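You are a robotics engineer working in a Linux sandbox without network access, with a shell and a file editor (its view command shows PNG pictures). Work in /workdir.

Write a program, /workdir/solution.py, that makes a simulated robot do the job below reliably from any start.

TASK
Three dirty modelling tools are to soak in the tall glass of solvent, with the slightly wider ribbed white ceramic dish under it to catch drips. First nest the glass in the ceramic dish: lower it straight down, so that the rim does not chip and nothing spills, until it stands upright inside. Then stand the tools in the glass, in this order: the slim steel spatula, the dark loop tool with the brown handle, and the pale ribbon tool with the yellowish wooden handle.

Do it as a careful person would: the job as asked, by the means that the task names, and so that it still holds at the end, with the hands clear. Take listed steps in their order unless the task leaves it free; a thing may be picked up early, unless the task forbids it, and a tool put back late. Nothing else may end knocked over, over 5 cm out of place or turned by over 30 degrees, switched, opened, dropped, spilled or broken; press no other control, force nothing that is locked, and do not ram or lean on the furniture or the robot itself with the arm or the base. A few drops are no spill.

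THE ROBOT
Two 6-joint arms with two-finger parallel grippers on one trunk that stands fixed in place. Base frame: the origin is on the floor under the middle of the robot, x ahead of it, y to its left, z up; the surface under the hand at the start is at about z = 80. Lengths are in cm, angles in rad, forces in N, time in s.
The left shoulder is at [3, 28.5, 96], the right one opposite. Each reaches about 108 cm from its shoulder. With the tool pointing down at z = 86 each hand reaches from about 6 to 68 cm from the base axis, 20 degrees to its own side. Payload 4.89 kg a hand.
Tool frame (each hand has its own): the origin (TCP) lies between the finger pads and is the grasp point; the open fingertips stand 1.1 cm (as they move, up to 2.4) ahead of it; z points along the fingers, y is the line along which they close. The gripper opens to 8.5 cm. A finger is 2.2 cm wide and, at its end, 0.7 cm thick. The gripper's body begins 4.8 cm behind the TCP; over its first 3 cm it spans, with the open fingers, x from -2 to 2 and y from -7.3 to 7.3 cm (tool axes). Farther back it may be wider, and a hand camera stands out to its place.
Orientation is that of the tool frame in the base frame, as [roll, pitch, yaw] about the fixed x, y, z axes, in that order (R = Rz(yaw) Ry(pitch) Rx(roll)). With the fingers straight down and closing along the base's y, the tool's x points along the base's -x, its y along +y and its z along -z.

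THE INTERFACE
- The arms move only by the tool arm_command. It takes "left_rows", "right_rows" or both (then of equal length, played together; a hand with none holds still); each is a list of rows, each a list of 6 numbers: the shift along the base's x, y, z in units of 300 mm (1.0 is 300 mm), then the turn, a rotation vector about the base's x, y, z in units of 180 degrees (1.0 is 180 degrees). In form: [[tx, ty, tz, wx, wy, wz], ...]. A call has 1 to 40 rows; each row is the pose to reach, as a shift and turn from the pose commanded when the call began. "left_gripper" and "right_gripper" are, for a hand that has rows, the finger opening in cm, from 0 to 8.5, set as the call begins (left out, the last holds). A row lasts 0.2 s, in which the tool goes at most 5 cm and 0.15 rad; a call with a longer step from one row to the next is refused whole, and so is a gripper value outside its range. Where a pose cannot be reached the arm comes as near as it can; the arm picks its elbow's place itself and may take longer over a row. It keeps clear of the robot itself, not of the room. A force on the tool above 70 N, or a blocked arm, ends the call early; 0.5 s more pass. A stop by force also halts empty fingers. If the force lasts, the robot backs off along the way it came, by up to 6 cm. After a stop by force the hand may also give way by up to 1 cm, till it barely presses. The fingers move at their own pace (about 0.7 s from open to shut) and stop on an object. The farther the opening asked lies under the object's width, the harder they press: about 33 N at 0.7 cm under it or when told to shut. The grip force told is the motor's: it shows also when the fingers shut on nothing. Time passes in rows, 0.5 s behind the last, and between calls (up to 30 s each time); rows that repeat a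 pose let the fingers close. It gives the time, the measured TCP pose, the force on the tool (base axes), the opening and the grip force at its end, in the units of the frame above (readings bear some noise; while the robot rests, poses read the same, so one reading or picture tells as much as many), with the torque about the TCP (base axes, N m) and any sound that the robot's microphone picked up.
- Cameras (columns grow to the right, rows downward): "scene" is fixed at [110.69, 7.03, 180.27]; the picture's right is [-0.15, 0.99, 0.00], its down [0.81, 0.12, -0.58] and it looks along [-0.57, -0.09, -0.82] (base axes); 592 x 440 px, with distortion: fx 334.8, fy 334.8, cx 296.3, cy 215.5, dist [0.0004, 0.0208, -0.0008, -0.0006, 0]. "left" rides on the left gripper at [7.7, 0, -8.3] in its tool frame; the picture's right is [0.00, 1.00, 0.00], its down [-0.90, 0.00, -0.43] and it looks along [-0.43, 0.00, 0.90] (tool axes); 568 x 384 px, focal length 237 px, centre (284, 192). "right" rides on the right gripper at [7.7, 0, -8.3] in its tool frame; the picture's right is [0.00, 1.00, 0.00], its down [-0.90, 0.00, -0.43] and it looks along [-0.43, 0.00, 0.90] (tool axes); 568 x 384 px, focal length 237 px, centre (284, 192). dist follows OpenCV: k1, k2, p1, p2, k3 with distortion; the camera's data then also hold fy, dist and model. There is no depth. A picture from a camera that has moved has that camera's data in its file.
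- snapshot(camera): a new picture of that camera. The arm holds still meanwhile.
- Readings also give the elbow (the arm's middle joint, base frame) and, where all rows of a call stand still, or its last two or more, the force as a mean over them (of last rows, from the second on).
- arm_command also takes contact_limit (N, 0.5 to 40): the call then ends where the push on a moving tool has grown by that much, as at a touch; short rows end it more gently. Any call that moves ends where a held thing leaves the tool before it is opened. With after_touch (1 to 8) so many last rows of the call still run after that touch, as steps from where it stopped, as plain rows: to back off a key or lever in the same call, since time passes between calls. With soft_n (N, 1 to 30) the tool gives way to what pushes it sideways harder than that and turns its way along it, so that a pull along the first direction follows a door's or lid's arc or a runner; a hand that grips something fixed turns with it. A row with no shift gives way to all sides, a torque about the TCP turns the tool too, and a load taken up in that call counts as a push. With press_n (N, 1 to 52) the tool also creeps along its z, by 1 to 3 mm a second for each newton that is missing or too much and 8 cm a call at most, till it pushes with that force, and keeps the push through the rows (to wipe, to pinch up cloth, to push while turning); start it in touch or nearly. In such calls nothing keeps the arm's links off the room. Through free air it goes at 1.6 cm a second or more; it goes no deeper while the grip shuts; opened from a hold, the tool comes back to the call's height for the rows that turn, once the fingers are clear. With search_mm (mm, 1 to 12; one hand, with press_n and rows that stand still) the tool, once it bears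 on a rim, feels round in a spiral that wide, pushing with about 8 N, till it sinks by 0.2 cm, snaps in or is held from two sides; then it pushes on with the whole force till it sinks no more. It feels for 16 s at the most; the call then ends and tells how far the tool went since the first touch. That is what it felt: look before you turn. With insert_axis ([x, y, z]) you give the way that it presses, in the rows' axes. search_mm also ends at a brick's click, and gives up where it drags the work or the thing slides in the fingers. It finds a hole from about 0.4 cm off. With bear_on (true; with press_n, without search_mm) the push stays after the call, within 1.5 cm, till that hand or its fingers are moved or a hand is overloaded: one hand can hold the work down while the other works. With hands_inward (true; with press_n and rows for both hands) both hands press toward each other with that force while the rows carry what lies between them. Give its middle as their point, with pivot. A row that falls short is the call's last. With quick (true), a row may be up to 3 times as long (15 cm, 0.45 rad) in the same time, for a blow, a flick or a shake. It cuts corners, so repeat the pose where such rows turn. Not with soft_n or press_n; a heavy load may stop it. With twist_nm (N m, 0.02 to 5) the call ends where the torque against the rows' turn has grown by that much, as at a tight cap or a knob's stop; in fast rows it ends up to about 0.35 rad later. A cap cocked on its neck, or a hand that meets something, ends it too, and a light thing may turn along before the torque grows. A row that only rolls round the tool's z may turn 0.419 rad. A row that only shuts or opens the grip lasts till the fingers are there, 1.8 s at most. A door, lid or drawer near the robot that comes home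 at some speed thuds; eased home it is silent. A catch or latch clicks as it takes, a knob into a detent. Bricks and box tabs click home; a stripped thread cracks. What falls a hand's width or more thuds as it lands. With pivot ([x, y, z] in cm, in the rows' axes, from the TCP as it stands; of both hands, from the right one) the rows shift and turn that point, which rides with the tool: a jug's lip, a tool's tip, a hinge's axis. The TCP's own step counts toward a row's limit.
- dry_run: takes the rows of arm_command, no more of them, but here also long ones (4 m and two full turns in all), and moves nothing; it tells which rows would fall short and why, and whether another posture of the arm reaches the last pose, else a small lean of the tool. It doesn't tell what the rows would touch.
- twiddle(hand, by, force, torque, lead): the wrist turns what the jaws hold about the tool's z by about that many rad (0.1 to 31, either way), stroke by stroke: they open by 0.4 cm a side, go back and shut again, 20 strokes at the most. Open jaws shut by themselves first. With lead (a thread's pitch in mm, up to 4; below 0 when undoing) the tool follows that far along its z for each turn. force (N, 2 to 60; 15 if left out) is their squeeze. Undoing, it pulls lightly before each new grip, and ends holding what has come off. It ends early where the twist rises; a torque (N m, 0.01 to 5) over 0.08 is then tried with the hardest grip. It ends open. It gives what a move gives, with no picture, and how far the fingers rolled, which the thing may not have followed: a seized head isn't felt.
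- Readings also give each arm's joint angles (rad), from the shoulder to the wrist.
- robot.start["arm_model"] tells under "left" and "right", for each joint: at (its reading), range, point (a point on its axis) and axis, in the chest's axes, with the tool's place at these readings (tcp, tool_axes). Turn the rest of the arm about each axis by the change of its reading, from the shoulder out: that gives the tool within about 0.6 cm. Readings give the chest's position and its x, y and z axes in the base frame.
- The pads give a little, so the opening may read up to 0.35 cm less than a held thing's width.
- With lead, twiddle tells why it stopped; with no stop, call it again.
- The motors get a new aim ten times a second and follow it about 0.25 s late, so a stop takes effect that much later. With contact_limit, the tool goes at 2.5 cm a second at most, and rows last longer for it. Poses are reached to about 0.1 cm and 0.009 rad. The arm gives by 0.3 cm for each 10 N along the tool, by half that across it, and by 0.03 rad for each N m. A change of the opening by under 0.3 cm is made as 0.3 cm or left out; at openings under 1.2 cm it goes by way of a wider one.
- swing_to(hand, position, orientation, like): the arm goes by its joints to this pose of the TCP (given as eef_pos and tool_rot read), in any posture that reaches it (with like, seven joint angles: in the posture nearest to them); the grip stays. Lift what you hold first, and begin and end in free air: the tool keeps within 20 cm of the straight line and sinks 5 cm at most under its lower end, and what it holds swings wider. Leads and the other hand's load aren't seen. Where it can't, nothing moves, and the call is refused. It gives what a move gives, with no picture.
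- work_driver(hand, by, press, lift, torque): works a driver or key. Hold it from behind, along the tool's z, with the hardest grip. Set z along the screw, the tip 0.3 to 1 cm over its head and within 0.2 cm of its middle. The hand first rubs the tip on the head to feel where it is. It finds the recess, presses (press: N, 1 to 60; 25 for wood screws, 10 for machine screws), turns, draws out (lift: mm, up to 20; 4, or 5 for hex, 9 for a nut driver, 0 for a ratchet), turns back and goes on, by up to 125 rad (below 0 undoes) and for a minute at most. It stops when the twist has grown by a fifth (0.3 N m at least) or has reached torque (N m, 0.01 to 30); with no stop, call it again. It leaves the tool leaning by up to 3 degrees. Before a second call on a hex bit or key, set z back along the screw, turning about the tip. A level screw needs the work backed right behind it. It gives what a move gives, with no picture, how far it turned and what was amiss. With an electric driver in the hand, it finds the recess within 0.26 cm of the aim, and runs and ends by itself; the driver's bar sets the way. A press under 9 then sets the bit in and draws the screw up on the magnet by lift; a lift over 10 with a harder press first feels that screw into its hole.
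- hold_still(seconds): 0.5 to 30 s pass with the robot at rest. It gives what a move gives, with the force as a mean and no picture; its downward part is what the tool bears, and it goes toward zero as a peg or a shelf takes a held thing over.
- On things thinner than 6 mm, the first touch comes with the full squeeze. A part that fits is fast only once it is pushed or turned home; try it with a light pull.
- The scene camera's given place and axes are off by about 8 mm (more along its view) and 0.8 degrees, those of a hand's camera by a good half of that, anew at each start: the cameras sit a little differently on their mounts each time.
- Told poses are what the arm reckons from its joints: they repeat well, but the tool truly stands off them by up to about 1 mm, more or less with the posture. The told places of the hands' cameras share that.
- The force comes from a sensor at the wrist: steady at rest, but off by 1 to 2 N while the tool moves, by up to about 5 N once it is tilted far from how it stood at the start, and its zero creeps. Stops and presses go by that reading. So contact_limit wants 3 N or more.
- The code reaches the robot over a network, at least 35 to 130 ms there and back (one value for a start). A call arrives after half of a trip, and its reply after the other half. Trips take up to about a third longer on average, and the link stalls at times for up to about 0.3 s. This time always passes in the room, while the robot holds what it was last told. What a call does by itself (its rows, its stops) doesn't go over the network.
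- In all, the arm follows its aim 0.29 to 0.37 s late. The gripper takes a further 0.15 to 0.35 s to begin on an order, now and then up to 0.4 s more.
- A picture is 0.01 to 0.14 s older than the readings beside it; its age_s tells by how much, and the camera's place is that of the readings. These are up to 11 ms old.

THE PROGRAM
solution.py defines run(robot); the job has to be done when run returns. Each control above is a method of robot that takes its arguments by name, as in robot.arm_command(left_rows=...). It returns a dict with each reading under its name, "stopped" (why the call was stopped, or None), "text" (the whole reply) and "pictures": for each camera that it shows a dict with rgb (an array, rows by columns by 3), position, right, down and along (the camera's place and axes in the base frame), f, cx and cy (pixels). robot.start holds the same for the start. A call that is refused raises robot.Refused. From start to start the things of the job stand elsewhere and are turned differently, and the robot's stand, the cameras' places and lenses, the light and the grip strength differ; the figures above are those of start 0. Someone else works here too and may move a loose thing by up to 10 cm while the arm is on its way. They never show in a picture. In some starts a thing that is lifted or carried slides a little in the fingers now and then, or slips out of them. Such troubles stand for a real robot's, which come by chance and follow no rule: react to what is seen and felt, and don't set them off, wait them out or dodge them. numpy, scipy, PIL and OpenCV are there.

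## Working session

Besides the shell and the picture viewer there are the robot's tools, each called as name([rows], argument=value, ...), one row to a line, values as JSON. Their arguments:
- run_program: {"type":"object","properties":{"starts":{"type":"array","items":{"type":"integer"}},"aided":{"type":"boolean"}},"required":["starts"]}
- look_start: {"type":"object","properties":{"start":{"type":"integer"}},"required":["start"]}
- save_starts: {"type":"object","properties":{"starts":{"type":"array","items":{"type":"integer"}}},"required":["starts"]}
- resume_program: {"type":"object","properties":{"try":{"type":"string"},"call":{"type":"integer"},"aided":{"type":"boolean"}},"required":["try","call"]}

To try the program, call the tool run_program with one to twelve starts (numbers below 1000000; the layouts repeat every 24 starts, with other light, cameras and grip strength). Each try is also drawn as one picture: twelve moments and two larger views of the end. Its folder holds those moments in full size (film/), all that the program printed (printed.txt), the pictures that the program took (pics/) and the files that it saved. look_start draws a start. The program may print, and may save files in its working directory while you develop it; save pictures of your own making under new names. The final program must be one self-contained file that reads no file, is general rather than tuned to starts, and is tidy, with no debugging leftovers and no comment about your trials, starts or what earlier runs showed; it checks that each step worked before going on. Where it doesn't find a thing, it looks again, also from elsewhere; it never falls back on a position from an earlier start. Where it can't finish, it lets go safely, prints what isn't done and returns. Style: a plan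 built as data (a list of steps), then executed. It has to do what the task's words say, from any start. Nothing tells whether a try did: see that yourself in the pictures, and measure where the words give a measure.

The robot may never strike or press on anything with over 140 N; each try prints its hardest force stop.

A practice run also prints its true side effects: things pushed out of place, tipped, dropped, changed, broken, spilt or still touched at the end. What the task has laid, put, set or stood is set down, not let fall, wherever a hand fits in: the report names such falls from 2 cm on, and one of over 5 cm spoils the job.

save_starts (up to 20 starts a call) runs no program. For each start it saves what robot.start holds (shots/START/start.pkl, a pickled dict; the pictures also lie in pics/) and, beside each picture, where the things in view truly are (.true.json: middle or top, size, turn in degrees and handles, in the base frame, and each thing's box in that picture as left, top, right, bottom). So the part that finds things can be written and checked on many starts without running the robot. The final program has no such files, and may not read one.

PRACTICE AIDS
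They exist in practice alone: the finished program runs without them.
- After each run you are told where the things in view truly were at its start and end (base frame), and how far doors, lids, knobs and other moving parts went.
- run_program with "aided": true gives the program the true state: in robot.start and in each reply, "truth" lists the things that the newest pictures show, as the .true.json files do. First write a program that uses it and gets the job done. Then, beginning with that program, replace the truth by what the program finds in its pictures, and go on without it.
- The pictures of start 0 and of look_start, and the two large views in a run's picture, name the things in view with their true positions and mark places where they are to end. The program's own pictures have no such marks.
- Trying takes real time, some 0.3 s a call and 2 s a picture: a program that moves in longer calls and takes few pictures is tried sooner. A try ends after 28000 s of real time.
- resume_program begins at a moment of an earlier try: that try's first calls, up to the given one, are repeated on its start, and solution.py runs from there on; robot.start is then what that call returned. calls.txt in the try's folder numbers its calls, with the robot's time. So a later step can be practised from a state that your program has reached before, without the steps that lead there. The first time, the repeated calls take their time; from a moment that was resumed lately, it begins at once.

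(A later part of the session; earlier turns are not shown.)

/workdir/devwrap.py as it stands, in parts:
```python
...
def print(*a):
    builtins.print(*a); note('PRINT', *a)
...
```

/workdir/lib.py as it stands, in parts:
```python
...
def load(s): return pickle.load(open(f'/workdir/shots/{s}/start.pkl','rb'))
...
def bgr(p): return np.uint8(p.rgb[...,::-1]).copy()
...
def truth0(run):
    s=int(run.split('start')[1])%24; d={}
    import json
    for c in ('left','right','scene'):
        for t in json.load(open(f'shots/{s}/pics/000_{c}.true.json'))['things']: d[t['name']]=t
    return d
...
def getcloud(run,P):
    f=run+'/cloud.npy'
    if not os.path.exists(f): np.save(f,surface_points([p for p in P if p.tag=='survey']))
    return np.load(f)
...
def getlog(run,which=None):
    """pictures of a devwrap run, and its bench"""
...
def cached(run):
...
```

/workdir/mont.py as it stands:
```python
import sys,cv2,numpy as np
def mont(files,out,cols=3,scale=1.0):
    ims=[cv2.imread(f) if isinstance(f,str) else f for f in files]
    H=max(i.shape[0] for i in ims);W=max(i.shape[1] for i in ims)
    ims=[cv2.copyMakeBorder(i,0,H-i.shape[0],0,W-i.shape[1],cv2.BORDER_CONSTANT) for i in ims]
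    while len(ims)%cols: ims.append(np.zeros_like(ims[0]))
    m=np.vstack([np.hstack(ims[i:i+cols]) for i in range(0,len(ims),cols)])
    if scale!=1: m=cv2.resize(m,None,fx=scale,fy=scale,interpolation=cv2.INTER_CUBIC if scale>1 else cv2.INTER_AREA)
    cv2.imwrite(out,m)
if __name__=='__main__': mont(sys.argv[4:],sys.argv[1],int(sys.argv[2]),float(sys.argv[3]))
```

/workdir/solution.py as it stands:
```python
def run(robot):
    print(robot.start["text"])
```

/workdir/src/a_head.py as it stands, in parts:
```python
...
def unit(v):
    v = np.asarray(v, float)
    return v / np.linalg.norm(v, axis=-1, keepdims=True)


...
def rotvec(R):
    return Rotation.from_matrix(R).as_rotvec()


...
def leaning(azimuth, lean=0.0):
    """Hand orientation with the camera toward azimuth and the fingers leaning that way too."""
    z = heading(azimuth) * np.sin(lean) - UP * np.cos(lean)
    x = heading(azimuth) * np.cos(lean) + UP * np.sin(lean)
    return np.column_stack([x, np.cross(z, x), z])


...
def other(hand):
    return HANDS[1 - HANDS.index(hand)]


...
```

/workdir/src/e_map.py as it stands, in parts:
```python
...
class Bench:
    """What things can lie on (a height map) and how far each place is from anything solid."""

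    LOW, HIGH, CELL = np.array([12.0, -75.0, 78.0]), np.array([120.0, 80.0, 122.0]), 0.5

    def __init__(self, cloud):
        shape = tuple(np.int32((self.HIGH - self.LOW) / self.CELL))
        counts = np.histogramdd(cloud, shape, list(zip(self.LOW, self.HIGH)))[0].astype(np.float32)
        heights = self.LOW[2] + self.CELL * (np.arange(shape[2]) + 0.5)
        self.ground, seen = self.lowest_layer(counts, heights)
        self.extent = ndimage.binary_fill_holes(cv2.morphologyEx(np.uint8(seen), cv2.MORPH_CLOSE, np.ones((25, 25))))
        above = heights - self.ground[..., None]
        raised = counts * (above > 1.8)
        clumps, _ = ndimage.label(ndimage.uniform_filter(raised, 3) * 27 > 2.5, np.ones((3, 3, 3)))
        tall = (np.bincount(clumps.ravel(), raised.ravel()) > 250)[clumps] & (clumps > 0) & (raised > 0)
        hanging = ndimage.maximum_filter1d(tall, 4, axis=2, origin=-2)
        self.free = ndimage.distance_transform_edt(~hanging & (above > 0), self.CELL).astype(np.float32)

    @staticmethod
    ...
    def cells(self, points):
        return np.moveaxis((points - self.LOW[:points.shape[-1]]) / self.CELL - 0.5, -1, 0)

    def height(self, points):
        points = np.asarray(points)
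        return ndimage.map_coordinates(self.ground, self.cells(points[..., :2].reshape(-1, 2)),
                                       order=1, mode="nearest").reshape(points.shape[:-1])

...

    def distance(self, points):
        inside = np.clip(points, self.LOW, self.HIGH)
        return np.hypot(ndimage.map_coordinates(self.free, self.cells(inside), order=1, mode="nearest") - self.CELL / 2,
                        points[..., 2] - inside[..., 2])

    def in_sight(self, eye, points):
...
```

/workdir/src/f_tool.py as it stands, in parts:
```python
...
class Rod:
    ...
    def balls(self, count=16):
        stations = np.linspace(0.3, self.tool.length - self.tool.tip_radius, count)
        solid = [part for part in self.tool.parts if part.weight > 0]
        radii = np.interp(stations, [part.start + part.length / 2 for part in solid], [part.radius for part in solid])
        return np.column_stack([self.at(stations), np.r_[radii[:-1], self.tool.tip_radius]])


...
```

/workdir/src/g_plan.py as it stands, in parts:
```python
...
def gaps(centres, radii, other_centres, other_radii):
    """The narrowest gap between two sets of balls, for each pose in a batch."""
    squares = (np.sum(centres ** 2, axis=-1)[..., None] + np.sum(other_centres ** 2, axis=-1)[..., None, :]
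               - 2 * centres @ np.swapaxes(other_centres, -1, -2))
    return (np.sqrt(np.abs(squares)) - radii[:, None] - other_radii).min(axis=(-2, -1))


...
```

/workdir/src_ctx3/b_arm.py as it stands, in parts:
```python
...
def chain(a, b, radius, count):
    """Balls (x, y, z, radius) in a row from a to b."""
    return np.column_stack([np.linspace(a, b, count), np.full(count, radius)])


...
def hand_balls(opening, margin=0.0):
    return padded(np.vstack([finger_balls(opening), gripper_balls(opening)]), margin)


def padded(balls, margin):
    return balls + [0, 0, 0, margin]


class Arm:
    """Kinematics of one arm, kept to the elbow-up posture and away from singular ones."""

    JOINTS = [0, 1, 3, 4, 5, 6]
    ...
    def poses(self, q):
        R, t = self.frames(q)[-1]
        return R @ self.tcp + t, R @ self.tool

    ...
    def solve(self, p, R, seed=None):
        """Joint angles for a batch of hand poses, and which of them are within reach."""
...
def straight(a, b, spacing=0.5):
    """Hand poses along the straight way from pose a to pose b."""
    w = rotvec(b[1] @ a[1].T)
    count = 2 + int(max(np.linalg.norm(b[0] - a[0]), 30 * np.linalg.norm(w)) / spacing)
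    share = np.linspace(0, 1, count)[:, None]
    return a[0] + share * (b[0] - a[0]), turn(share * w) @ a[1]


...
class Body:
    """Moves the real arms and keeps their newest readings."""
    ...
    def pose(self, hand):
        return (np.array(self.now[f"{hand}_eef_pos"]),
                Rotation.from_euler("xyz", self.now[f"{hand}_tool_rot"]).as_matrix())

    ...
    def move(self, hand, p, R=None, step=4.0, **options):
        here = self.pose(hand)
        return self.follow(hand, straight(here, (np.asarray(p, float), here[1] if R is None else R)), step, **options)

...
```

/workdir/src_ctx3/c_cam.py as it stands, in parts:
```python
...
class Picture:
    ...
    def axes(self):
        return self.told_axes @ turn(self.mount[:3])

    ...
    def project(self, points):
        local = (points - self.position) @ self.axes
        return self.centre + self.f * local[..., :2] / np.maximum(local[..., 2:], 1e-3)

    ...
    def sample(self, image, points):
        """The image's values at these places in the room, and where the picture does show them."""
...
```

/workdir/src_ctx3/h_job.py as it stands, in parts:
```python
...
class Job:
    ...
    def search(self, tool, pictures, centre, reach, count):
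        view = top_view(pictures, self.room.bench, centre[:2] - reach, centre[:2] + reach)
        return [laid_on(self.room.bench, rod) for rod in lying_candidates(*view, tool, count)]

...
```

View /workdir/v/a.png

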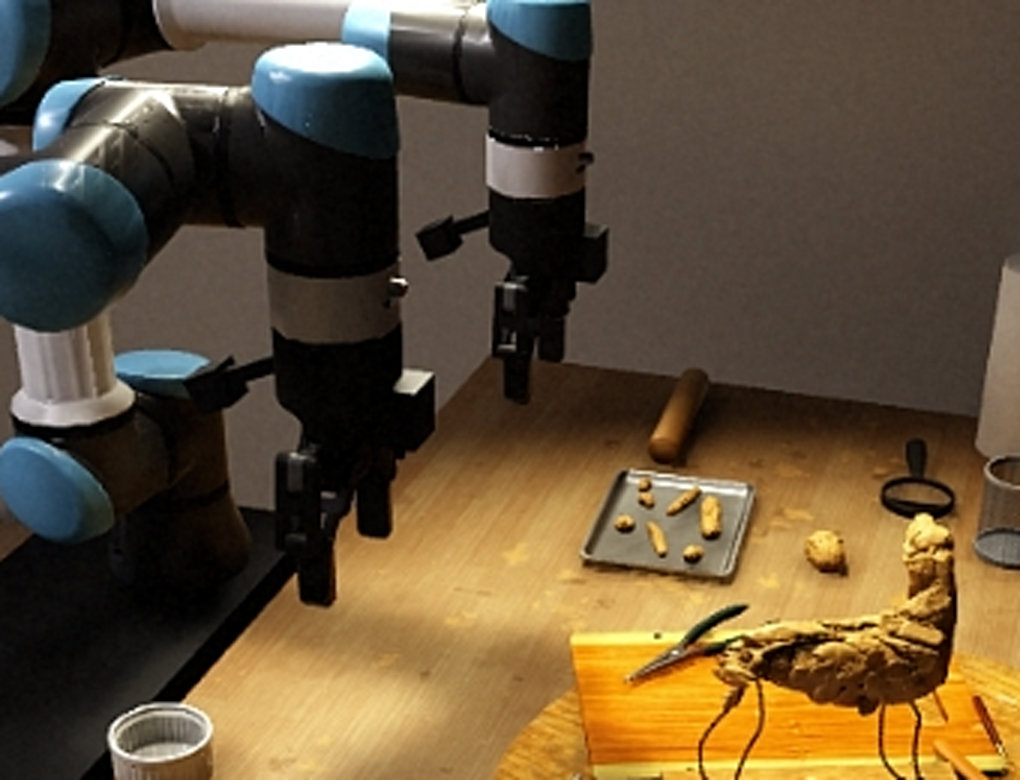

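View /workdir/runs/017_start4/film.png

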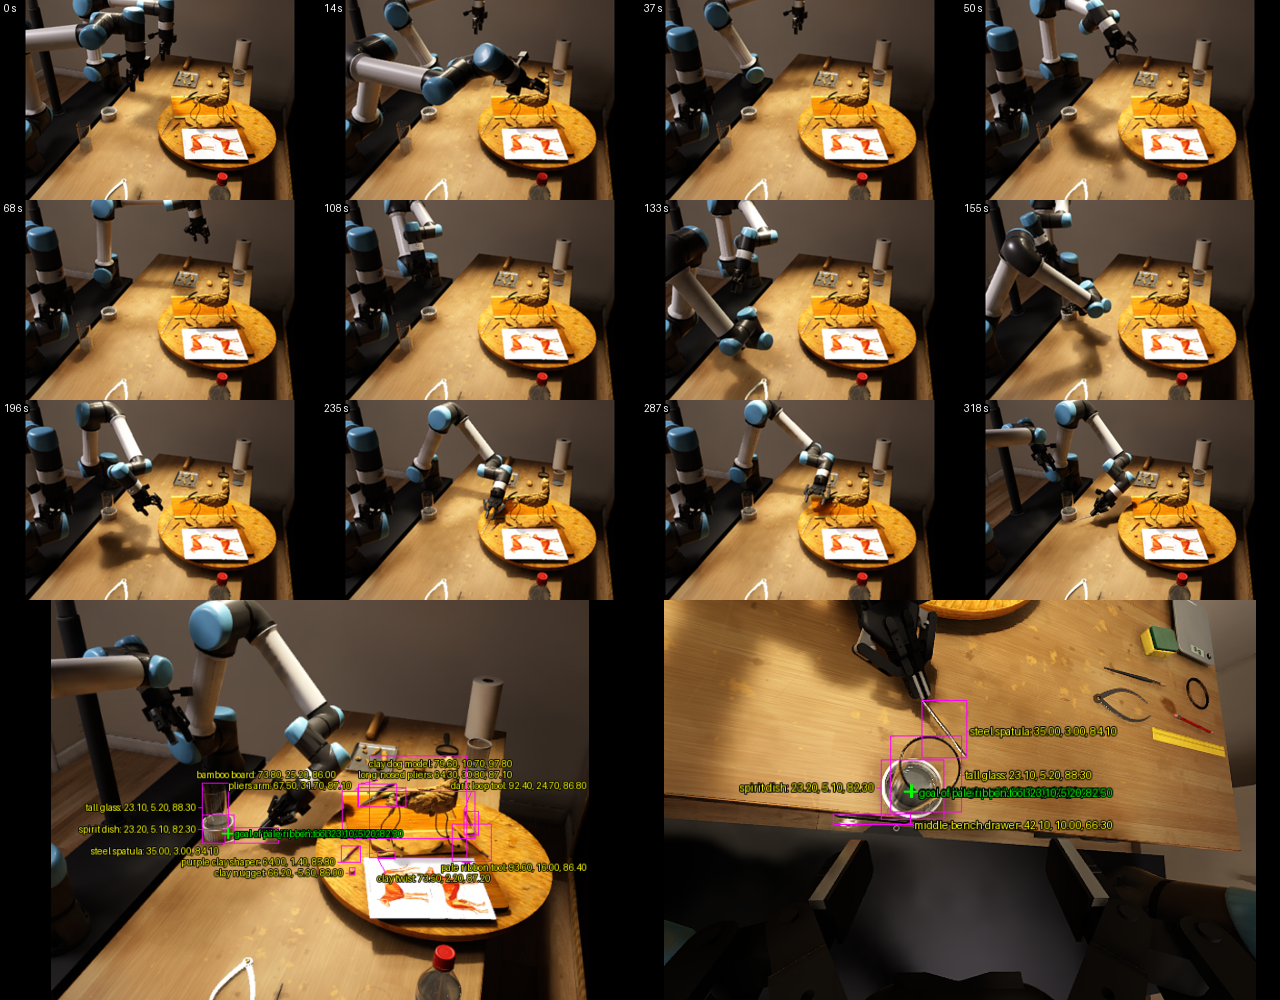

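```bash
cd /workdir && cat src/a_head.py src/b_arm.py > solution.py && cat >> solution.py <<'E'

import pickle, re
def run(robot):
    body = Body(robot); rng = np.random.default_rng(1); out = []
    for hand, sy in (("right", -1), ("left", 1)):
        body.move(other(hand), [38, -sy * 50, 120])
        body.move(hand, [36, sy * 12, 115])
        p0, R0 = body.pose(hand); n = 0
        while n < 60:
            R = leaning(rng.uniform(-np.pi, np.pi), rng.uniform(-0.9, 0.9))
            p = np.array([rng.uniform(-10, 12), rng.uniform(-14, 14), rng.uniform(86, 125)])
            mid = np.array([34, p[1], p[2]])
            P, RR = [np.concatenate(x) for x in zip(straight((p0, R0), (mid, R), 30), straight((mid, R), (p, R), 1.5))]
            if len(P) > 40: continue
            q, ok = body.arms[hand].solve(P, RR)
            if not ok[:-8].all(): continue
            n += 1
            try: r = robot.dry_run(**{hand + "_rows": np.hstack([(P - p0) / 30, rotvec(RR @ R0.T) / np.pi]).tolist()})
            except robot.Refused as e: print(e); continue
            out.append((hand, P, RR, q, ok, r["text"]))
            if n < 4: print(r["text"])
        body.move(hand, [38, sy * 50, 120])
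    pickle.dump(out, open("probe.pkl", "wb"))
E
```

```text
(no output)
```

resume_program(try="016_start4", call=0, aided=true)

```text
refused: call: 1 to 250 in that try
```

resume_program(try="016_start4", call=1, aided=true)

```text
start 4: the program ran to its end; ended at 25 s after 126 calls; force stops 0; side effects: none; picture: runs/018_start4/film.png
truly, at the start (base frame, cm): tall glass middle [24.8, -22.3, 87.5], turned -38.0 degrees; spirit dish middle [23.2, 5.1, 82.3], turned -6.0 degrees; steel spatula middle [59.5, 1.2, 85.8], turned -95.0 degrees; dark loop tool middle [92.4, 24.7, 86.8], turned -69.0 degrees; pale ribbon tool middle [93.6, 16.0, 86.4], turned -43.0 degrees; long-nosed pliers middle [64.3, 30.8, 87.1], turned -121.0 degrees; pliers arm middle [67.6, 31.7, 87.1], turned to 0.0 degrees (shut 0.0, open 32.0); clay dog model middle [79.6, 10.7, 97.8], turned -67.0 degrees; bamboo board middle [73.8, 25.2, 86.0], turned -69.0 degrees; purple clay shaper middle [64.0, 1.4, 85.8], turned -107.0 degrees; clay nugget middle [66.2, -5.5, 86.0]; clay twist middle [73.5, 2.2, 87.2]
truly, at the end (base frame, cm): tall glass middle [24.8, -22.3, 87.5], turned -38.0 degrees; spirit dish middle [23.2, 5.1, 82.3], turned -6.0 degrees; steel spatula middle [59.5, 1.2, 85.8], turned -95.0 degrees; dark loop tool middle [92.4, 24.7, 86.8], turned -69.0 degrees; pale ribbon tool middle [93.6, 16.0, 86.4], turned -43.0 degrees; calipers leg middle [50.0, -42.0, 80.4], turned to 0.0 degrees (shut -10.0, open 70.0); clay pellet middle [49.9, 62.7, 81.2]; clay coil middle [54.2, 60.8, 81.0]; calipers middle [54.0, -44.2, 80.4], turned -84.0 degrees; clay pellet middle [58.7, 58.2, 81.2]
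truly, parts that move: pliers arm turns from 0 (shut) to 32 (open) degrees: 0 at the start, 0 to 0 on the way, 0 at the end; calipers leg turns from -10 (shut) to 70 (open) degrees: 0 at the start, 0 to 0 on the way, 0 at the end
right hand would fall short: row 21, 22, 23, 24, 25, 26, 27, 28, 29 (row 21: the arm would meet the robot's body; short by 0.5 cm and 0.0 rad; no clear posture reaches the last pose from here)
right hand would fall short: row 29 (row 29: the arm would meet the robot's body; short by 1.7 cm and 0.0 rad; no clear posture reaches the last pose from here; it does with the tool turned by [0.0, 0.262, 0.017] rad about the base axes)
every row is in reach
left hand would fall short: row 28, 29, 30, 31 (row 28: the arm would meet the robot's body; short by 0.6 cm and 0.0 rad; no clear posture reaches the last pose from here)
left hand would fall short: row 25, 26, 27, 28 (row 25: the arm would meet the other arm; short by 1.6 cm and 0.0 rad; no clear posture reaches the last pose from here; it does with the tool turned by [-0.524, -0.07, 0.017] rad about the base axes)
left hand would fall short: row 25, 26 (row 25: joint 6 at its end (1 is at the shoulder); short by 0.9 cm and 0.0 rad; no clear posture reaches the last pose from here; it does with the tool turned by [-0.035, 0.192, -0.175] rad about the base axes)
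```

```bash
cd /workdir && cat > t23.py <<'E'
from t13 import *
import re
out=pickle.load(open('runs/018_start4/probe.pkl','rb'))
st=load(4); arms={h:Arm(st,h) for h in HANDS}
hit=[];free=[]
for hand,P,RR,q,ok,text in out:
    m=re.search(r'\(row (\d+): ([^;]*); short by ([\d.]+)',text)
    if m and 'body' in m.group(2):
        i=int(m.group(1))-1
        if ok[i]: hit.append((hand,q[i],float(m.group(3)))); free.append((hand,q[i-1]))
    elif not m and ok[-1]: free.append((hand,q[-1]))
    elif m: print(m.group(2),end='|')
print(len(hit),len(free))
def gap(x,hand,q):
    c,r=arms[hand].balls(q,hand_balls(8.5)); c=c[0]
    g=np.hypot(c[:,0]-x[0],c[:,1]-x[1])-r-x[2]; return g.min(),c[g.argmin()],g.argmin()
def err(x): return [gap(x,h,q)[0]+s for h,q,s in hit]+[min(0,gap(x,h,q)[0]) for h,q in free]
x=optimize.least_squares(err,[-5,0,5],loss='soft_l1').x; print(x)
for h,q,s in hit: g,c,i=gap(x,h,q); print(h,round(g+s,1),c,i)
print(sorted(round(gap(x,h,q)[0],1) for h,q in free)[:10])
print(gap(x,'right',np.array([1.435,0.11,1.684,1.597,2.236,-1.831])))
E
python t23.py
```

```text
the arm would meet the other arm|joint 6 at its end (1 is at the shoulder)|joint 6 at its end (1 is at the shoulder)|joint 6 at its end (1 is at the shoulder)|the arm would meet the other arm|the arm would meet the other arm|the arm would meet the other arm|joint 6 at its end (1 is at the shoulder)|the arm would meet the other arm|joint 6 at its end (1 is at the shoulder)|joint 6 at its end (1 is at the shoulder)|joint 6 at its end (1 is at the shoulder)|the arm would meet the other arm|joint 6 at its end (1 is at the shoulder)|the arm would meet the other arm|the arm would meet the other arm|joint 6 at its end (1 is at the shoulder)|joint 6 at its end (1 is at the shoulder)|joint 6 at its end (1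 is at the shoulder)|joint 6 at its end (1 is at the shoulder)|the arm would meet the other arm|the arm would meet the other arm|the arm would meet the other arm|the arm would meet the other arm|the arm would meet the other arm|the arm would meet the other arm|joint 6 at its end (1 is at the shoulder)|joint 6 at its end (1 is at the shoulder)|joint 6 at its end (1 is at the shoulder)|the arm would meet the other arm|the arm would meet the other arm|the arm would meet the other arm|the arm would meet the other arm|the arm would meet the other arm|the arm would meet the other arm|33 81
[-12.27   0.3    5.75]
right -0.4 [ -2.49  -2.04 109.46] 21
right 6.7 [ -3.23  -8.74 127.72] 58
right -0.2 [ -3.08  -1.39 108.78] 21
right 1.0 [-5.89  0.72 98.21] 40
right -0.2 [ -6.07   1.03 119.49] 74
right -0.2 [ -2.99   0.75 127.38] 24
right -0.1 [ -3.12  -0.79 114.91] 22
right -0.6 [-7.36  3.18 95.52] 65
right 0.5 [-6.71  2.33 91.64] 40
right 0.0 [ -1.9   -1.28 119.59] 24
right -0.3 [ -6.49   2.94 119.48] 74
right 1.2 [ -1.87   0.58 118.28] 25
right -0.2 [ -2.68  -2.92 124.37] 21
right -0.5 [ -3.32  -2.67 127.03] 24
right 16.4 [ -8.82 -28.28  99.4 ] 2
left 0.1 [ -6.18  -2.58 113.76] 74
left -0.4 [ -2.49   0.48 107.52] 22
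left -0.1 [ -6.48  -0.02 112.42] 65
left 0.7 [ -6.2    1.12 115.39] 58
left -0.4 [ -2.83   3.57 124.47] 21
left 0.0 [ -2.06  -1.91 112.89] 22
left -0.0 [ -6.79   2.51 101.21] 58
left -0.1 [-8.18 -3.95 92.54] 58
left 1.1 [ -2.35   1.23 124.55] 25
left 0.0 [ -2.87  -1.41 123.68] 24
left -0.3 [ -3.95   5.25 141.62] 25
left 0.3 [ -2.83   1.61 143.57] 21
left -0.0 [ -2.25  -0.42 127.16] 24
left 2.2 [  0.16   2.53 144.47] 23
left 11.8 [ 0.68 12.91 95.15] 67
left 5.4 [  2.82   3.35 148.14] 23
left -0.1 [-10.55   9.53 100.71] 27
left -0.2 [ -3.28   1.24 116.26] 21
[np.float64(-1.0), np.float64(-0.9), np.float64(-0.8), np.float64(-0.7), np.float64(-0.6), np.float64(-0.4), np.float64(-0.3), np.float64(-0.2), np.float64(-0.2), np.float64(-0.2)]
(np.float64(-0.3501019673671486), array([ -1.69,   0.87, 129.86]), np.int64(22))
```

```bash
cd /workdir && rm -rf src_ctx4 && cp -r src src_ctx4 && cat >> t23.py <<'E'
print('----')
TR=np.vstack([chain([-12.3,0,80],[-12.3,0,150],7.5,15),[[-6,0,158,11]],*(chain([3,y,82],[3,y,98],8.0,3) for y in (-28.5,28.5))])
def g2(h,q):
    c,r=arms[h].balls(q,ROUGH_HAND); n=len(arms[h].links[1]); return round(float(gaps(c[:,n:],r[n:],TR[:,:3],TR[:,3])[0]),1)
print([g2(h,q) for h,q,s in hit]); print(sorted(g2(h,q) for h,q in free))
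for h,q,s in hit:
    if g2(h,q)>0: print(h,q,arms[h].poses(q)[0])
print(arms['left'].points)
E
python t23.py | sed -n '/----/,$p'
cat > mkcloud.py <<'E'
from lib import *
import sys
for run in sys.argv[1:]:
    P,b=getlog(run); getcloud(run,P); print(run)
E
(python mkcloud.py runs/016_start19 runs/016_start4 runs/016_start11 & python mkcloud.py runs/016_start14 runs/015_start0 runs/015_start1; wait)
```

```text
----
[-2.7, 1.1, -3.3, -2.0, -2.1, -3.7, -3.5, -2.8, -1.3, -2.2, -2.2, -1.7, -2.6, -3.1, -0.4, -2.4, -2.6, -2.7, -2.4, -2.7, -2.1, -2.5, -3.1, -2.3, -3.1, -2.3, -3.0, -2.4, -1.4, -1.2, -2.8, -2.6, -3.5]
[-3.0, -2.9, -2.4, -2.4, -2.3, -2.2, -2.2, -2.1, -2.1, -2.0, -2.0, -1.8, -1.8, -1.7, -1.7, -1.6, -1.5, -1.5, -1.5, -1.5, -1.3, -1.2, -1.2, -1.2, -1.1, -1.1, -1.0, -1.0, -1.0, -0.9, -0.9, -0.8, -0.8, -0.8, -0.7, -0.6, -0.6, -0.6, -0.6, -0.5, -0.4, -0.3, -0.3, -0.1, -0.0, 0.1, 0.6, 0.9, 1.1, 1.1, 1.1, 1.9, 2.0, 2.0, 2.0, 2.1, 2.2, 2.3, 2.6, 2.7, 3.1, 3.1, 3.4, 4.1, 4.5, 5.0, 5.2, 5.3, 5.7, 5.7, 6.0, 6.4, 6.4, 6.8, 7.0, 7.1, 7.2, 7.5, 8.1, 8.3, 10.0]
right [ 1.22 -0.47  1.69  1.3   1.56  2.95] [[  3.38  -9.5  123.83]]
[[  6.    42.01  96.  ]
 [  3.78  28.39  96.  ]
 [  5.52  41.38 138.5 ]
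 [ 44.16  35.08 140.58]
 [ 42.11  22.55 140.58]
 [ 51.98  20.94 130.59]]
runs/016_start19
runs/016_start4
runs/016_start11
runs/016_start14
runs/015_start0
runs/015_start1
```

```bash
cd /workdir && python - <<'E'
import re
def sub(f,a,b,n=1):
    s=open(f).read(); assert s.count(a)>=1,(f,a); open(f,'w').write(s.replace(a,b) if n==0 else s.replace(a,b,n))
sub('src/b_arm.py' if 'def padded' in open('src/b_arm.py').read() else 'src/a_head.py','''def padded(balls, margin):
    return balls + [0, 0, 0, margin]
''','''def padded(balls, margin):
    return balls + [0, 0, 0, margin]


TRUNK = np.vstack([chain([-12.3, 0, 80], [-12.3, 0, 150], 7.5, 12), [[-6, 0, 158, 11]],      # the post and its head
                   chain([6, -42, 84], [6, -42, 98], 7.0, 2), chain([6, 42, 84], [6, 42, 98], 7.0, 2)])
''')
sub('src/e_map.py','''        hanging = ndimage.maximum_filter1d(tall, 4, axis=2, origin=-2)
        self.free = ndimage.distance_transform_edt(~hanging & (above > 0), self.CELL).astype(np.float32)
''','''        solid = ndimage.maximum_filter1d(tall, 4, axis=2, origin=-2) | self.props(tall, above)
        to_ground, to_things = (ndimage.distance_transform_edt(free, self.CELL) for free in (above > 0, ~solid))
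        self.free = np.float32([np.minimum(to_ground, to_things - berth) for berth in (0, self.BERTH)])

    @staticmethod
    def props(tall, above):
        """Room for legs too thin to be seen, under and round whatever seems to hover near the ground."""
        hovering = (tall & (above > 4) & (above < 13)).any(axis=2)
        reach = ndimage.distance_transform_edt(~hovering, Bench.CELL)[..., None]
        return (reach < 1.5) & (above < 9)
''')
sub('src/e_map.py','''    LOW, HIGH, CELL = np.array([12.0, -75.0, 78.0]), np.array([120.0, 80.0, 122.0]), 0.5
''','''    LOW, HIGH, CELL = np.array([12.0, -75.0, 78.0]), np.array([120.0, 80.0, 122.0]), 0.5
    BERTH = 3.0           # how much more room a wary move leaves to things that stand up
''')
sub('src/e_map.py','''    def distance(self, points):
        inside = np.clip(points, self.LOW, self.HIGH)
        return np.hypot(ndimage.map_coordinates(self.free, self.cells(inside), order=1, mode="nearest") - self.CELL / 2,
                        points[..., 2] - inside[..., 2])
''','''    def distance(self, points, wary=False):
        inside = np.clip(points, self.LOW, self.HIGH)
        distance = ndimage.map_coordinates(self.free[int(wary)], self.cells(inside), order=1, mode="nearest")
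        return distance - self.CELL / 2 + np.maximum(points[..., 2] - self.HIGH[2], 0)
''')
E
cat > t24.py <<'E'
from t13 import *
import sys
def bench_of(run):
    cloud=np.load(run+'/cloud.npy'); T=truth0(run)
    for n in('tall glass','spirit dish'): cloud=cloud[np.linalg.norm(cloud[:,:2]-T[n]['centre'][:2],axis=1)>7]
    return Bench(cloud)
if __name__=='__main__':
    run=sys.argv[1]; P,_=cached(run); t=time.time(); b=bench_of(run); print(time.time()-t)
    dog=np.array(truth0(run)['clay dog model']['centre'])
    solid=b.free[0]<0.1; edge=solid&~ndimage.binary_erosion(solid); pts=np.argwhere(edge)*.5+.25+b.LOW
    pts=pts[(np.linalg.norm(pts[:,:2]-dog[:2],axis=1)<20)&(pts[:,2]>b.height(pts)+1.5)]
    c=[p for p in P if p.sample(p.grey,dog[None]-[0,0,8])[1].all() and (dog-p.position)@p.axes[:,2]>15]
    c.sort(key=lambda p:unit(p.position-dog)[2]); ims=[]
    for p in c[:40:7]:
        im=cv2.resize(bgr(p),None,fx=2,fy=2); m=np.zeros(im.shape[:2],np.uint8)
        for u in p.project(pts)*2: cv2.circle(m,tuple(np.int32(u)),3,1,-1)
        cs,_=cv2.findContours(cv2.morphologyEx(m,cv2.MORPH_CLOSE,np.ones((5,5))),cv2.RETR_EXTERNAL,cv2.CHAIN_APPROX_NONE); cv2.drawContours(im,cs,-1,(0,255,0),1)
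        u=np.int32(p.project(dog-[0,0,3])*2); im=cv2.copyMakeBorder(im,300,300,300,300,0); ims.append(im[u[1]+70:u[1]+530,u[0]+50:u[0]+550])
    cv2.imwrite('v/a.png',np.vstack([np.hstack(ims[:3]),np.hstack(ims[3:6])]))
E
python t24.py runs/016_start4
```

```text
1.893369197845459Traceback (most recent call last):
  File "/workdir/t24.py", line 19, in <module>
    cv2.imwrite('v/a.png',np.vstack([np.hstack(ims[:3]),np.hstack(ims[3:6])]))
                          ~~~~~~~~~^^^^^^^^^^^^^^^^^^^^^^^^^^^^^^^^^^^^^^^^^^
    return _nx.concatenate(arrs, 0, dtype=dtype, casting=casting)
           ~~~~~~~~~~~~~~~^^^^^^^^^^^^^^^^^^^^^^^^^^^^^^^^^^^^^^^
ValueError: all the input array dimensions except for the concatenation axis must match exactly, but along dimension 1, the array at index 0 has size 1500 and the array at index 1 has size 1000
```

View /workdir/v/a.png

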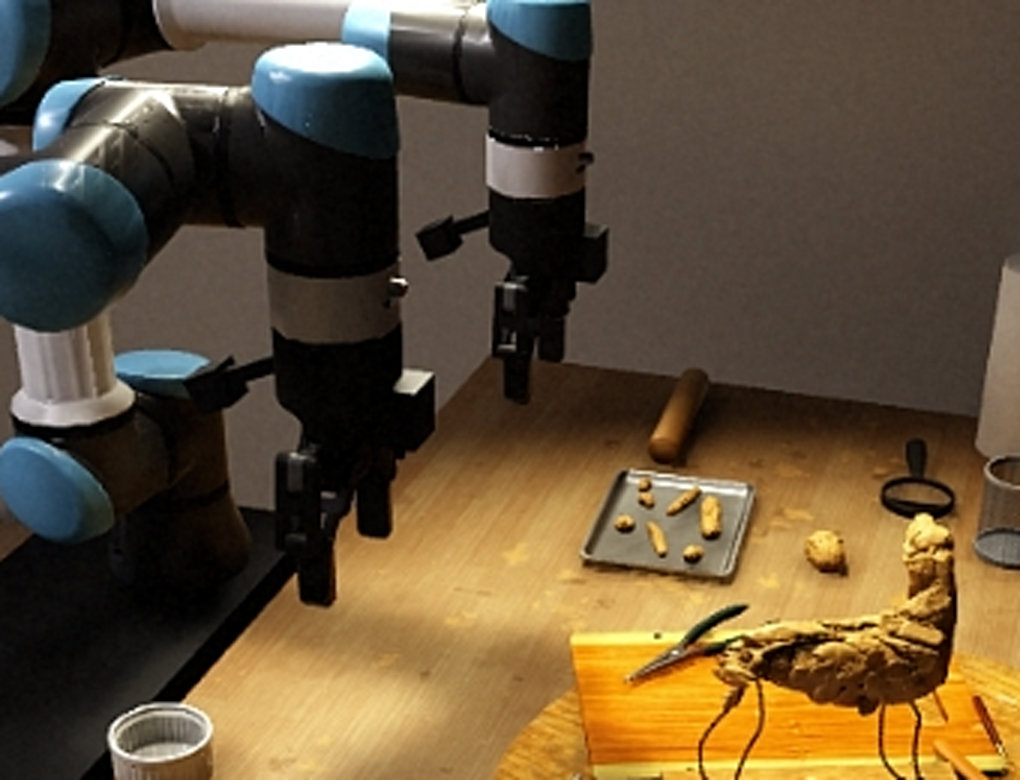

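```bash
cd /workdir && sed -i 's/for p in c\[:40:7\]:/for p in [c[i] for i in np.linspace(0,len(c)-1,6).astype(int)]:/' t24.py && python t24.py runs/016_start4
```

```text
2.0800936222076416
```

View /workdir/v/a.png

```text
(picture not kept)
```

```bash
cd /workdir && diff -rq src src_ctx4; grep -n "TRUNK\|BERTH\|wary" src/*.py; grep -n "plan_laying\|PRINT\|STOP\|pick_up  ->" runs/016_start19/log.txt | cut -c1-200 | head -40
```

```text
Files src/b_arm.py and src_ctx4/b_arm.py differ
Files src/e_map.py and src_ctx4/e_map.py differ
src/b_arm.py:49:TRUNK = np.vstack([chain([-12.3, 0, 80], [-12.3, 0, 150], 7.5, 12), [[-6, 0, 158, 11]],      # the post and its head
src/e_map.py:69:    BERTH = 3.0           # how much more room a wary move leaves to things that stand up
src/e_map.py:83:        self.free = np.float32([np.minimum(to_ground, to_things - berth) for berth in (0, self.BERTH)])
src/e_map.py:114:    def distance(self, points, wary=False):
src/e_map.py:116:        distance = ndimage.map_coordinates(self.free[int(wary)], self.cells(inside), order=1, mode="nearest")
70:  227  364   pick_up  -> Rod(steel  butt [-3.41  0.   -1.24] tip [ 6.21  0.   11.54] 0.77) 
72:  229  368    plan_laying  -> ([ 38.51 -18.51  82.22], [..]) 
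120:  382  587   pick_up  -> Rod(dark l butt [-1.16  0.    0.84] tip [ 3.11  0.   11.08] 0.70) 
125:  395  609 PRINT Trying to stand the dark loop tool in the glass: found no free place on the table for the dark loop tool.
143:  453  695   pick_up  -> Rod(dark l butt [-1.35 -0.    0.97] tip [ 3.08  0.   11.15] 0.62) 
145:  455  700    plan_laying  -> ([34.95 -8.12 82.04], [..]) 
194:  634  951   pick_up  -> Rod(pale r butt [-0.92  0.   -0.16] tip [ 6.37  0.   13.97] 0.67) 
196:  636  957    plan_laying  -> ([ 38.69 -11.61  81.38], [..]) 
210:  657 1024 STOP call 221 left stopped in row 6 (left hand): the held thing left the tool; the commanded pose is now the measured one [ 38.59 -13.49  88.65] 0.0 None
211:  657 1024 PRINT Trying to stand the pale ribbon tool in the glass: stopped in row 6 (left hand): the held thing left the tool; the commanded pose is now the measured one.
271:  796 1510 PRINT Trying to stand the pale ribbon tool in the glass: the pale ribbon tool is no longer where it was.
297:  970 2462 STOP call 287 left stopped in row 21 (left hand): the force on the tool passed its limit at 77 N (the readings are from after the stop); the commanded pose is now the measured one [29.0
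298:  970 2462 PRINT Trying to stand the pale ribbon tool in the glass: stopped in row 21 (left hand): the force on the tool passed its limit at 77 N (the readings are from after the stop); the comman
312: 1049 2763 STOP call 302 left stopped in row 19 (left hand): the force on the tool passed its limit at 73 N (the readings are from after the stop); the commanded pose is now the measured one [28.3
313: 1049 2763 PRINT Trying to stand the pale ribbon tool in the glass: stopped in row 19 (left hand): the force on the tool passed its limit at 73 N (the readings are from after the stop); the comman
327: 1099 2923 PRINT Trying to stand the pale ribbon tool in the glass: the arm fell short of its aim.
340: 1166 3148 PRINT Trying to stand the pale ribbon tool in the glass: the arm fell short of its aim.
341: 1172 3177 PRINT Not done: stand the pale ribbon tool in the glass; take the hands clear.
```

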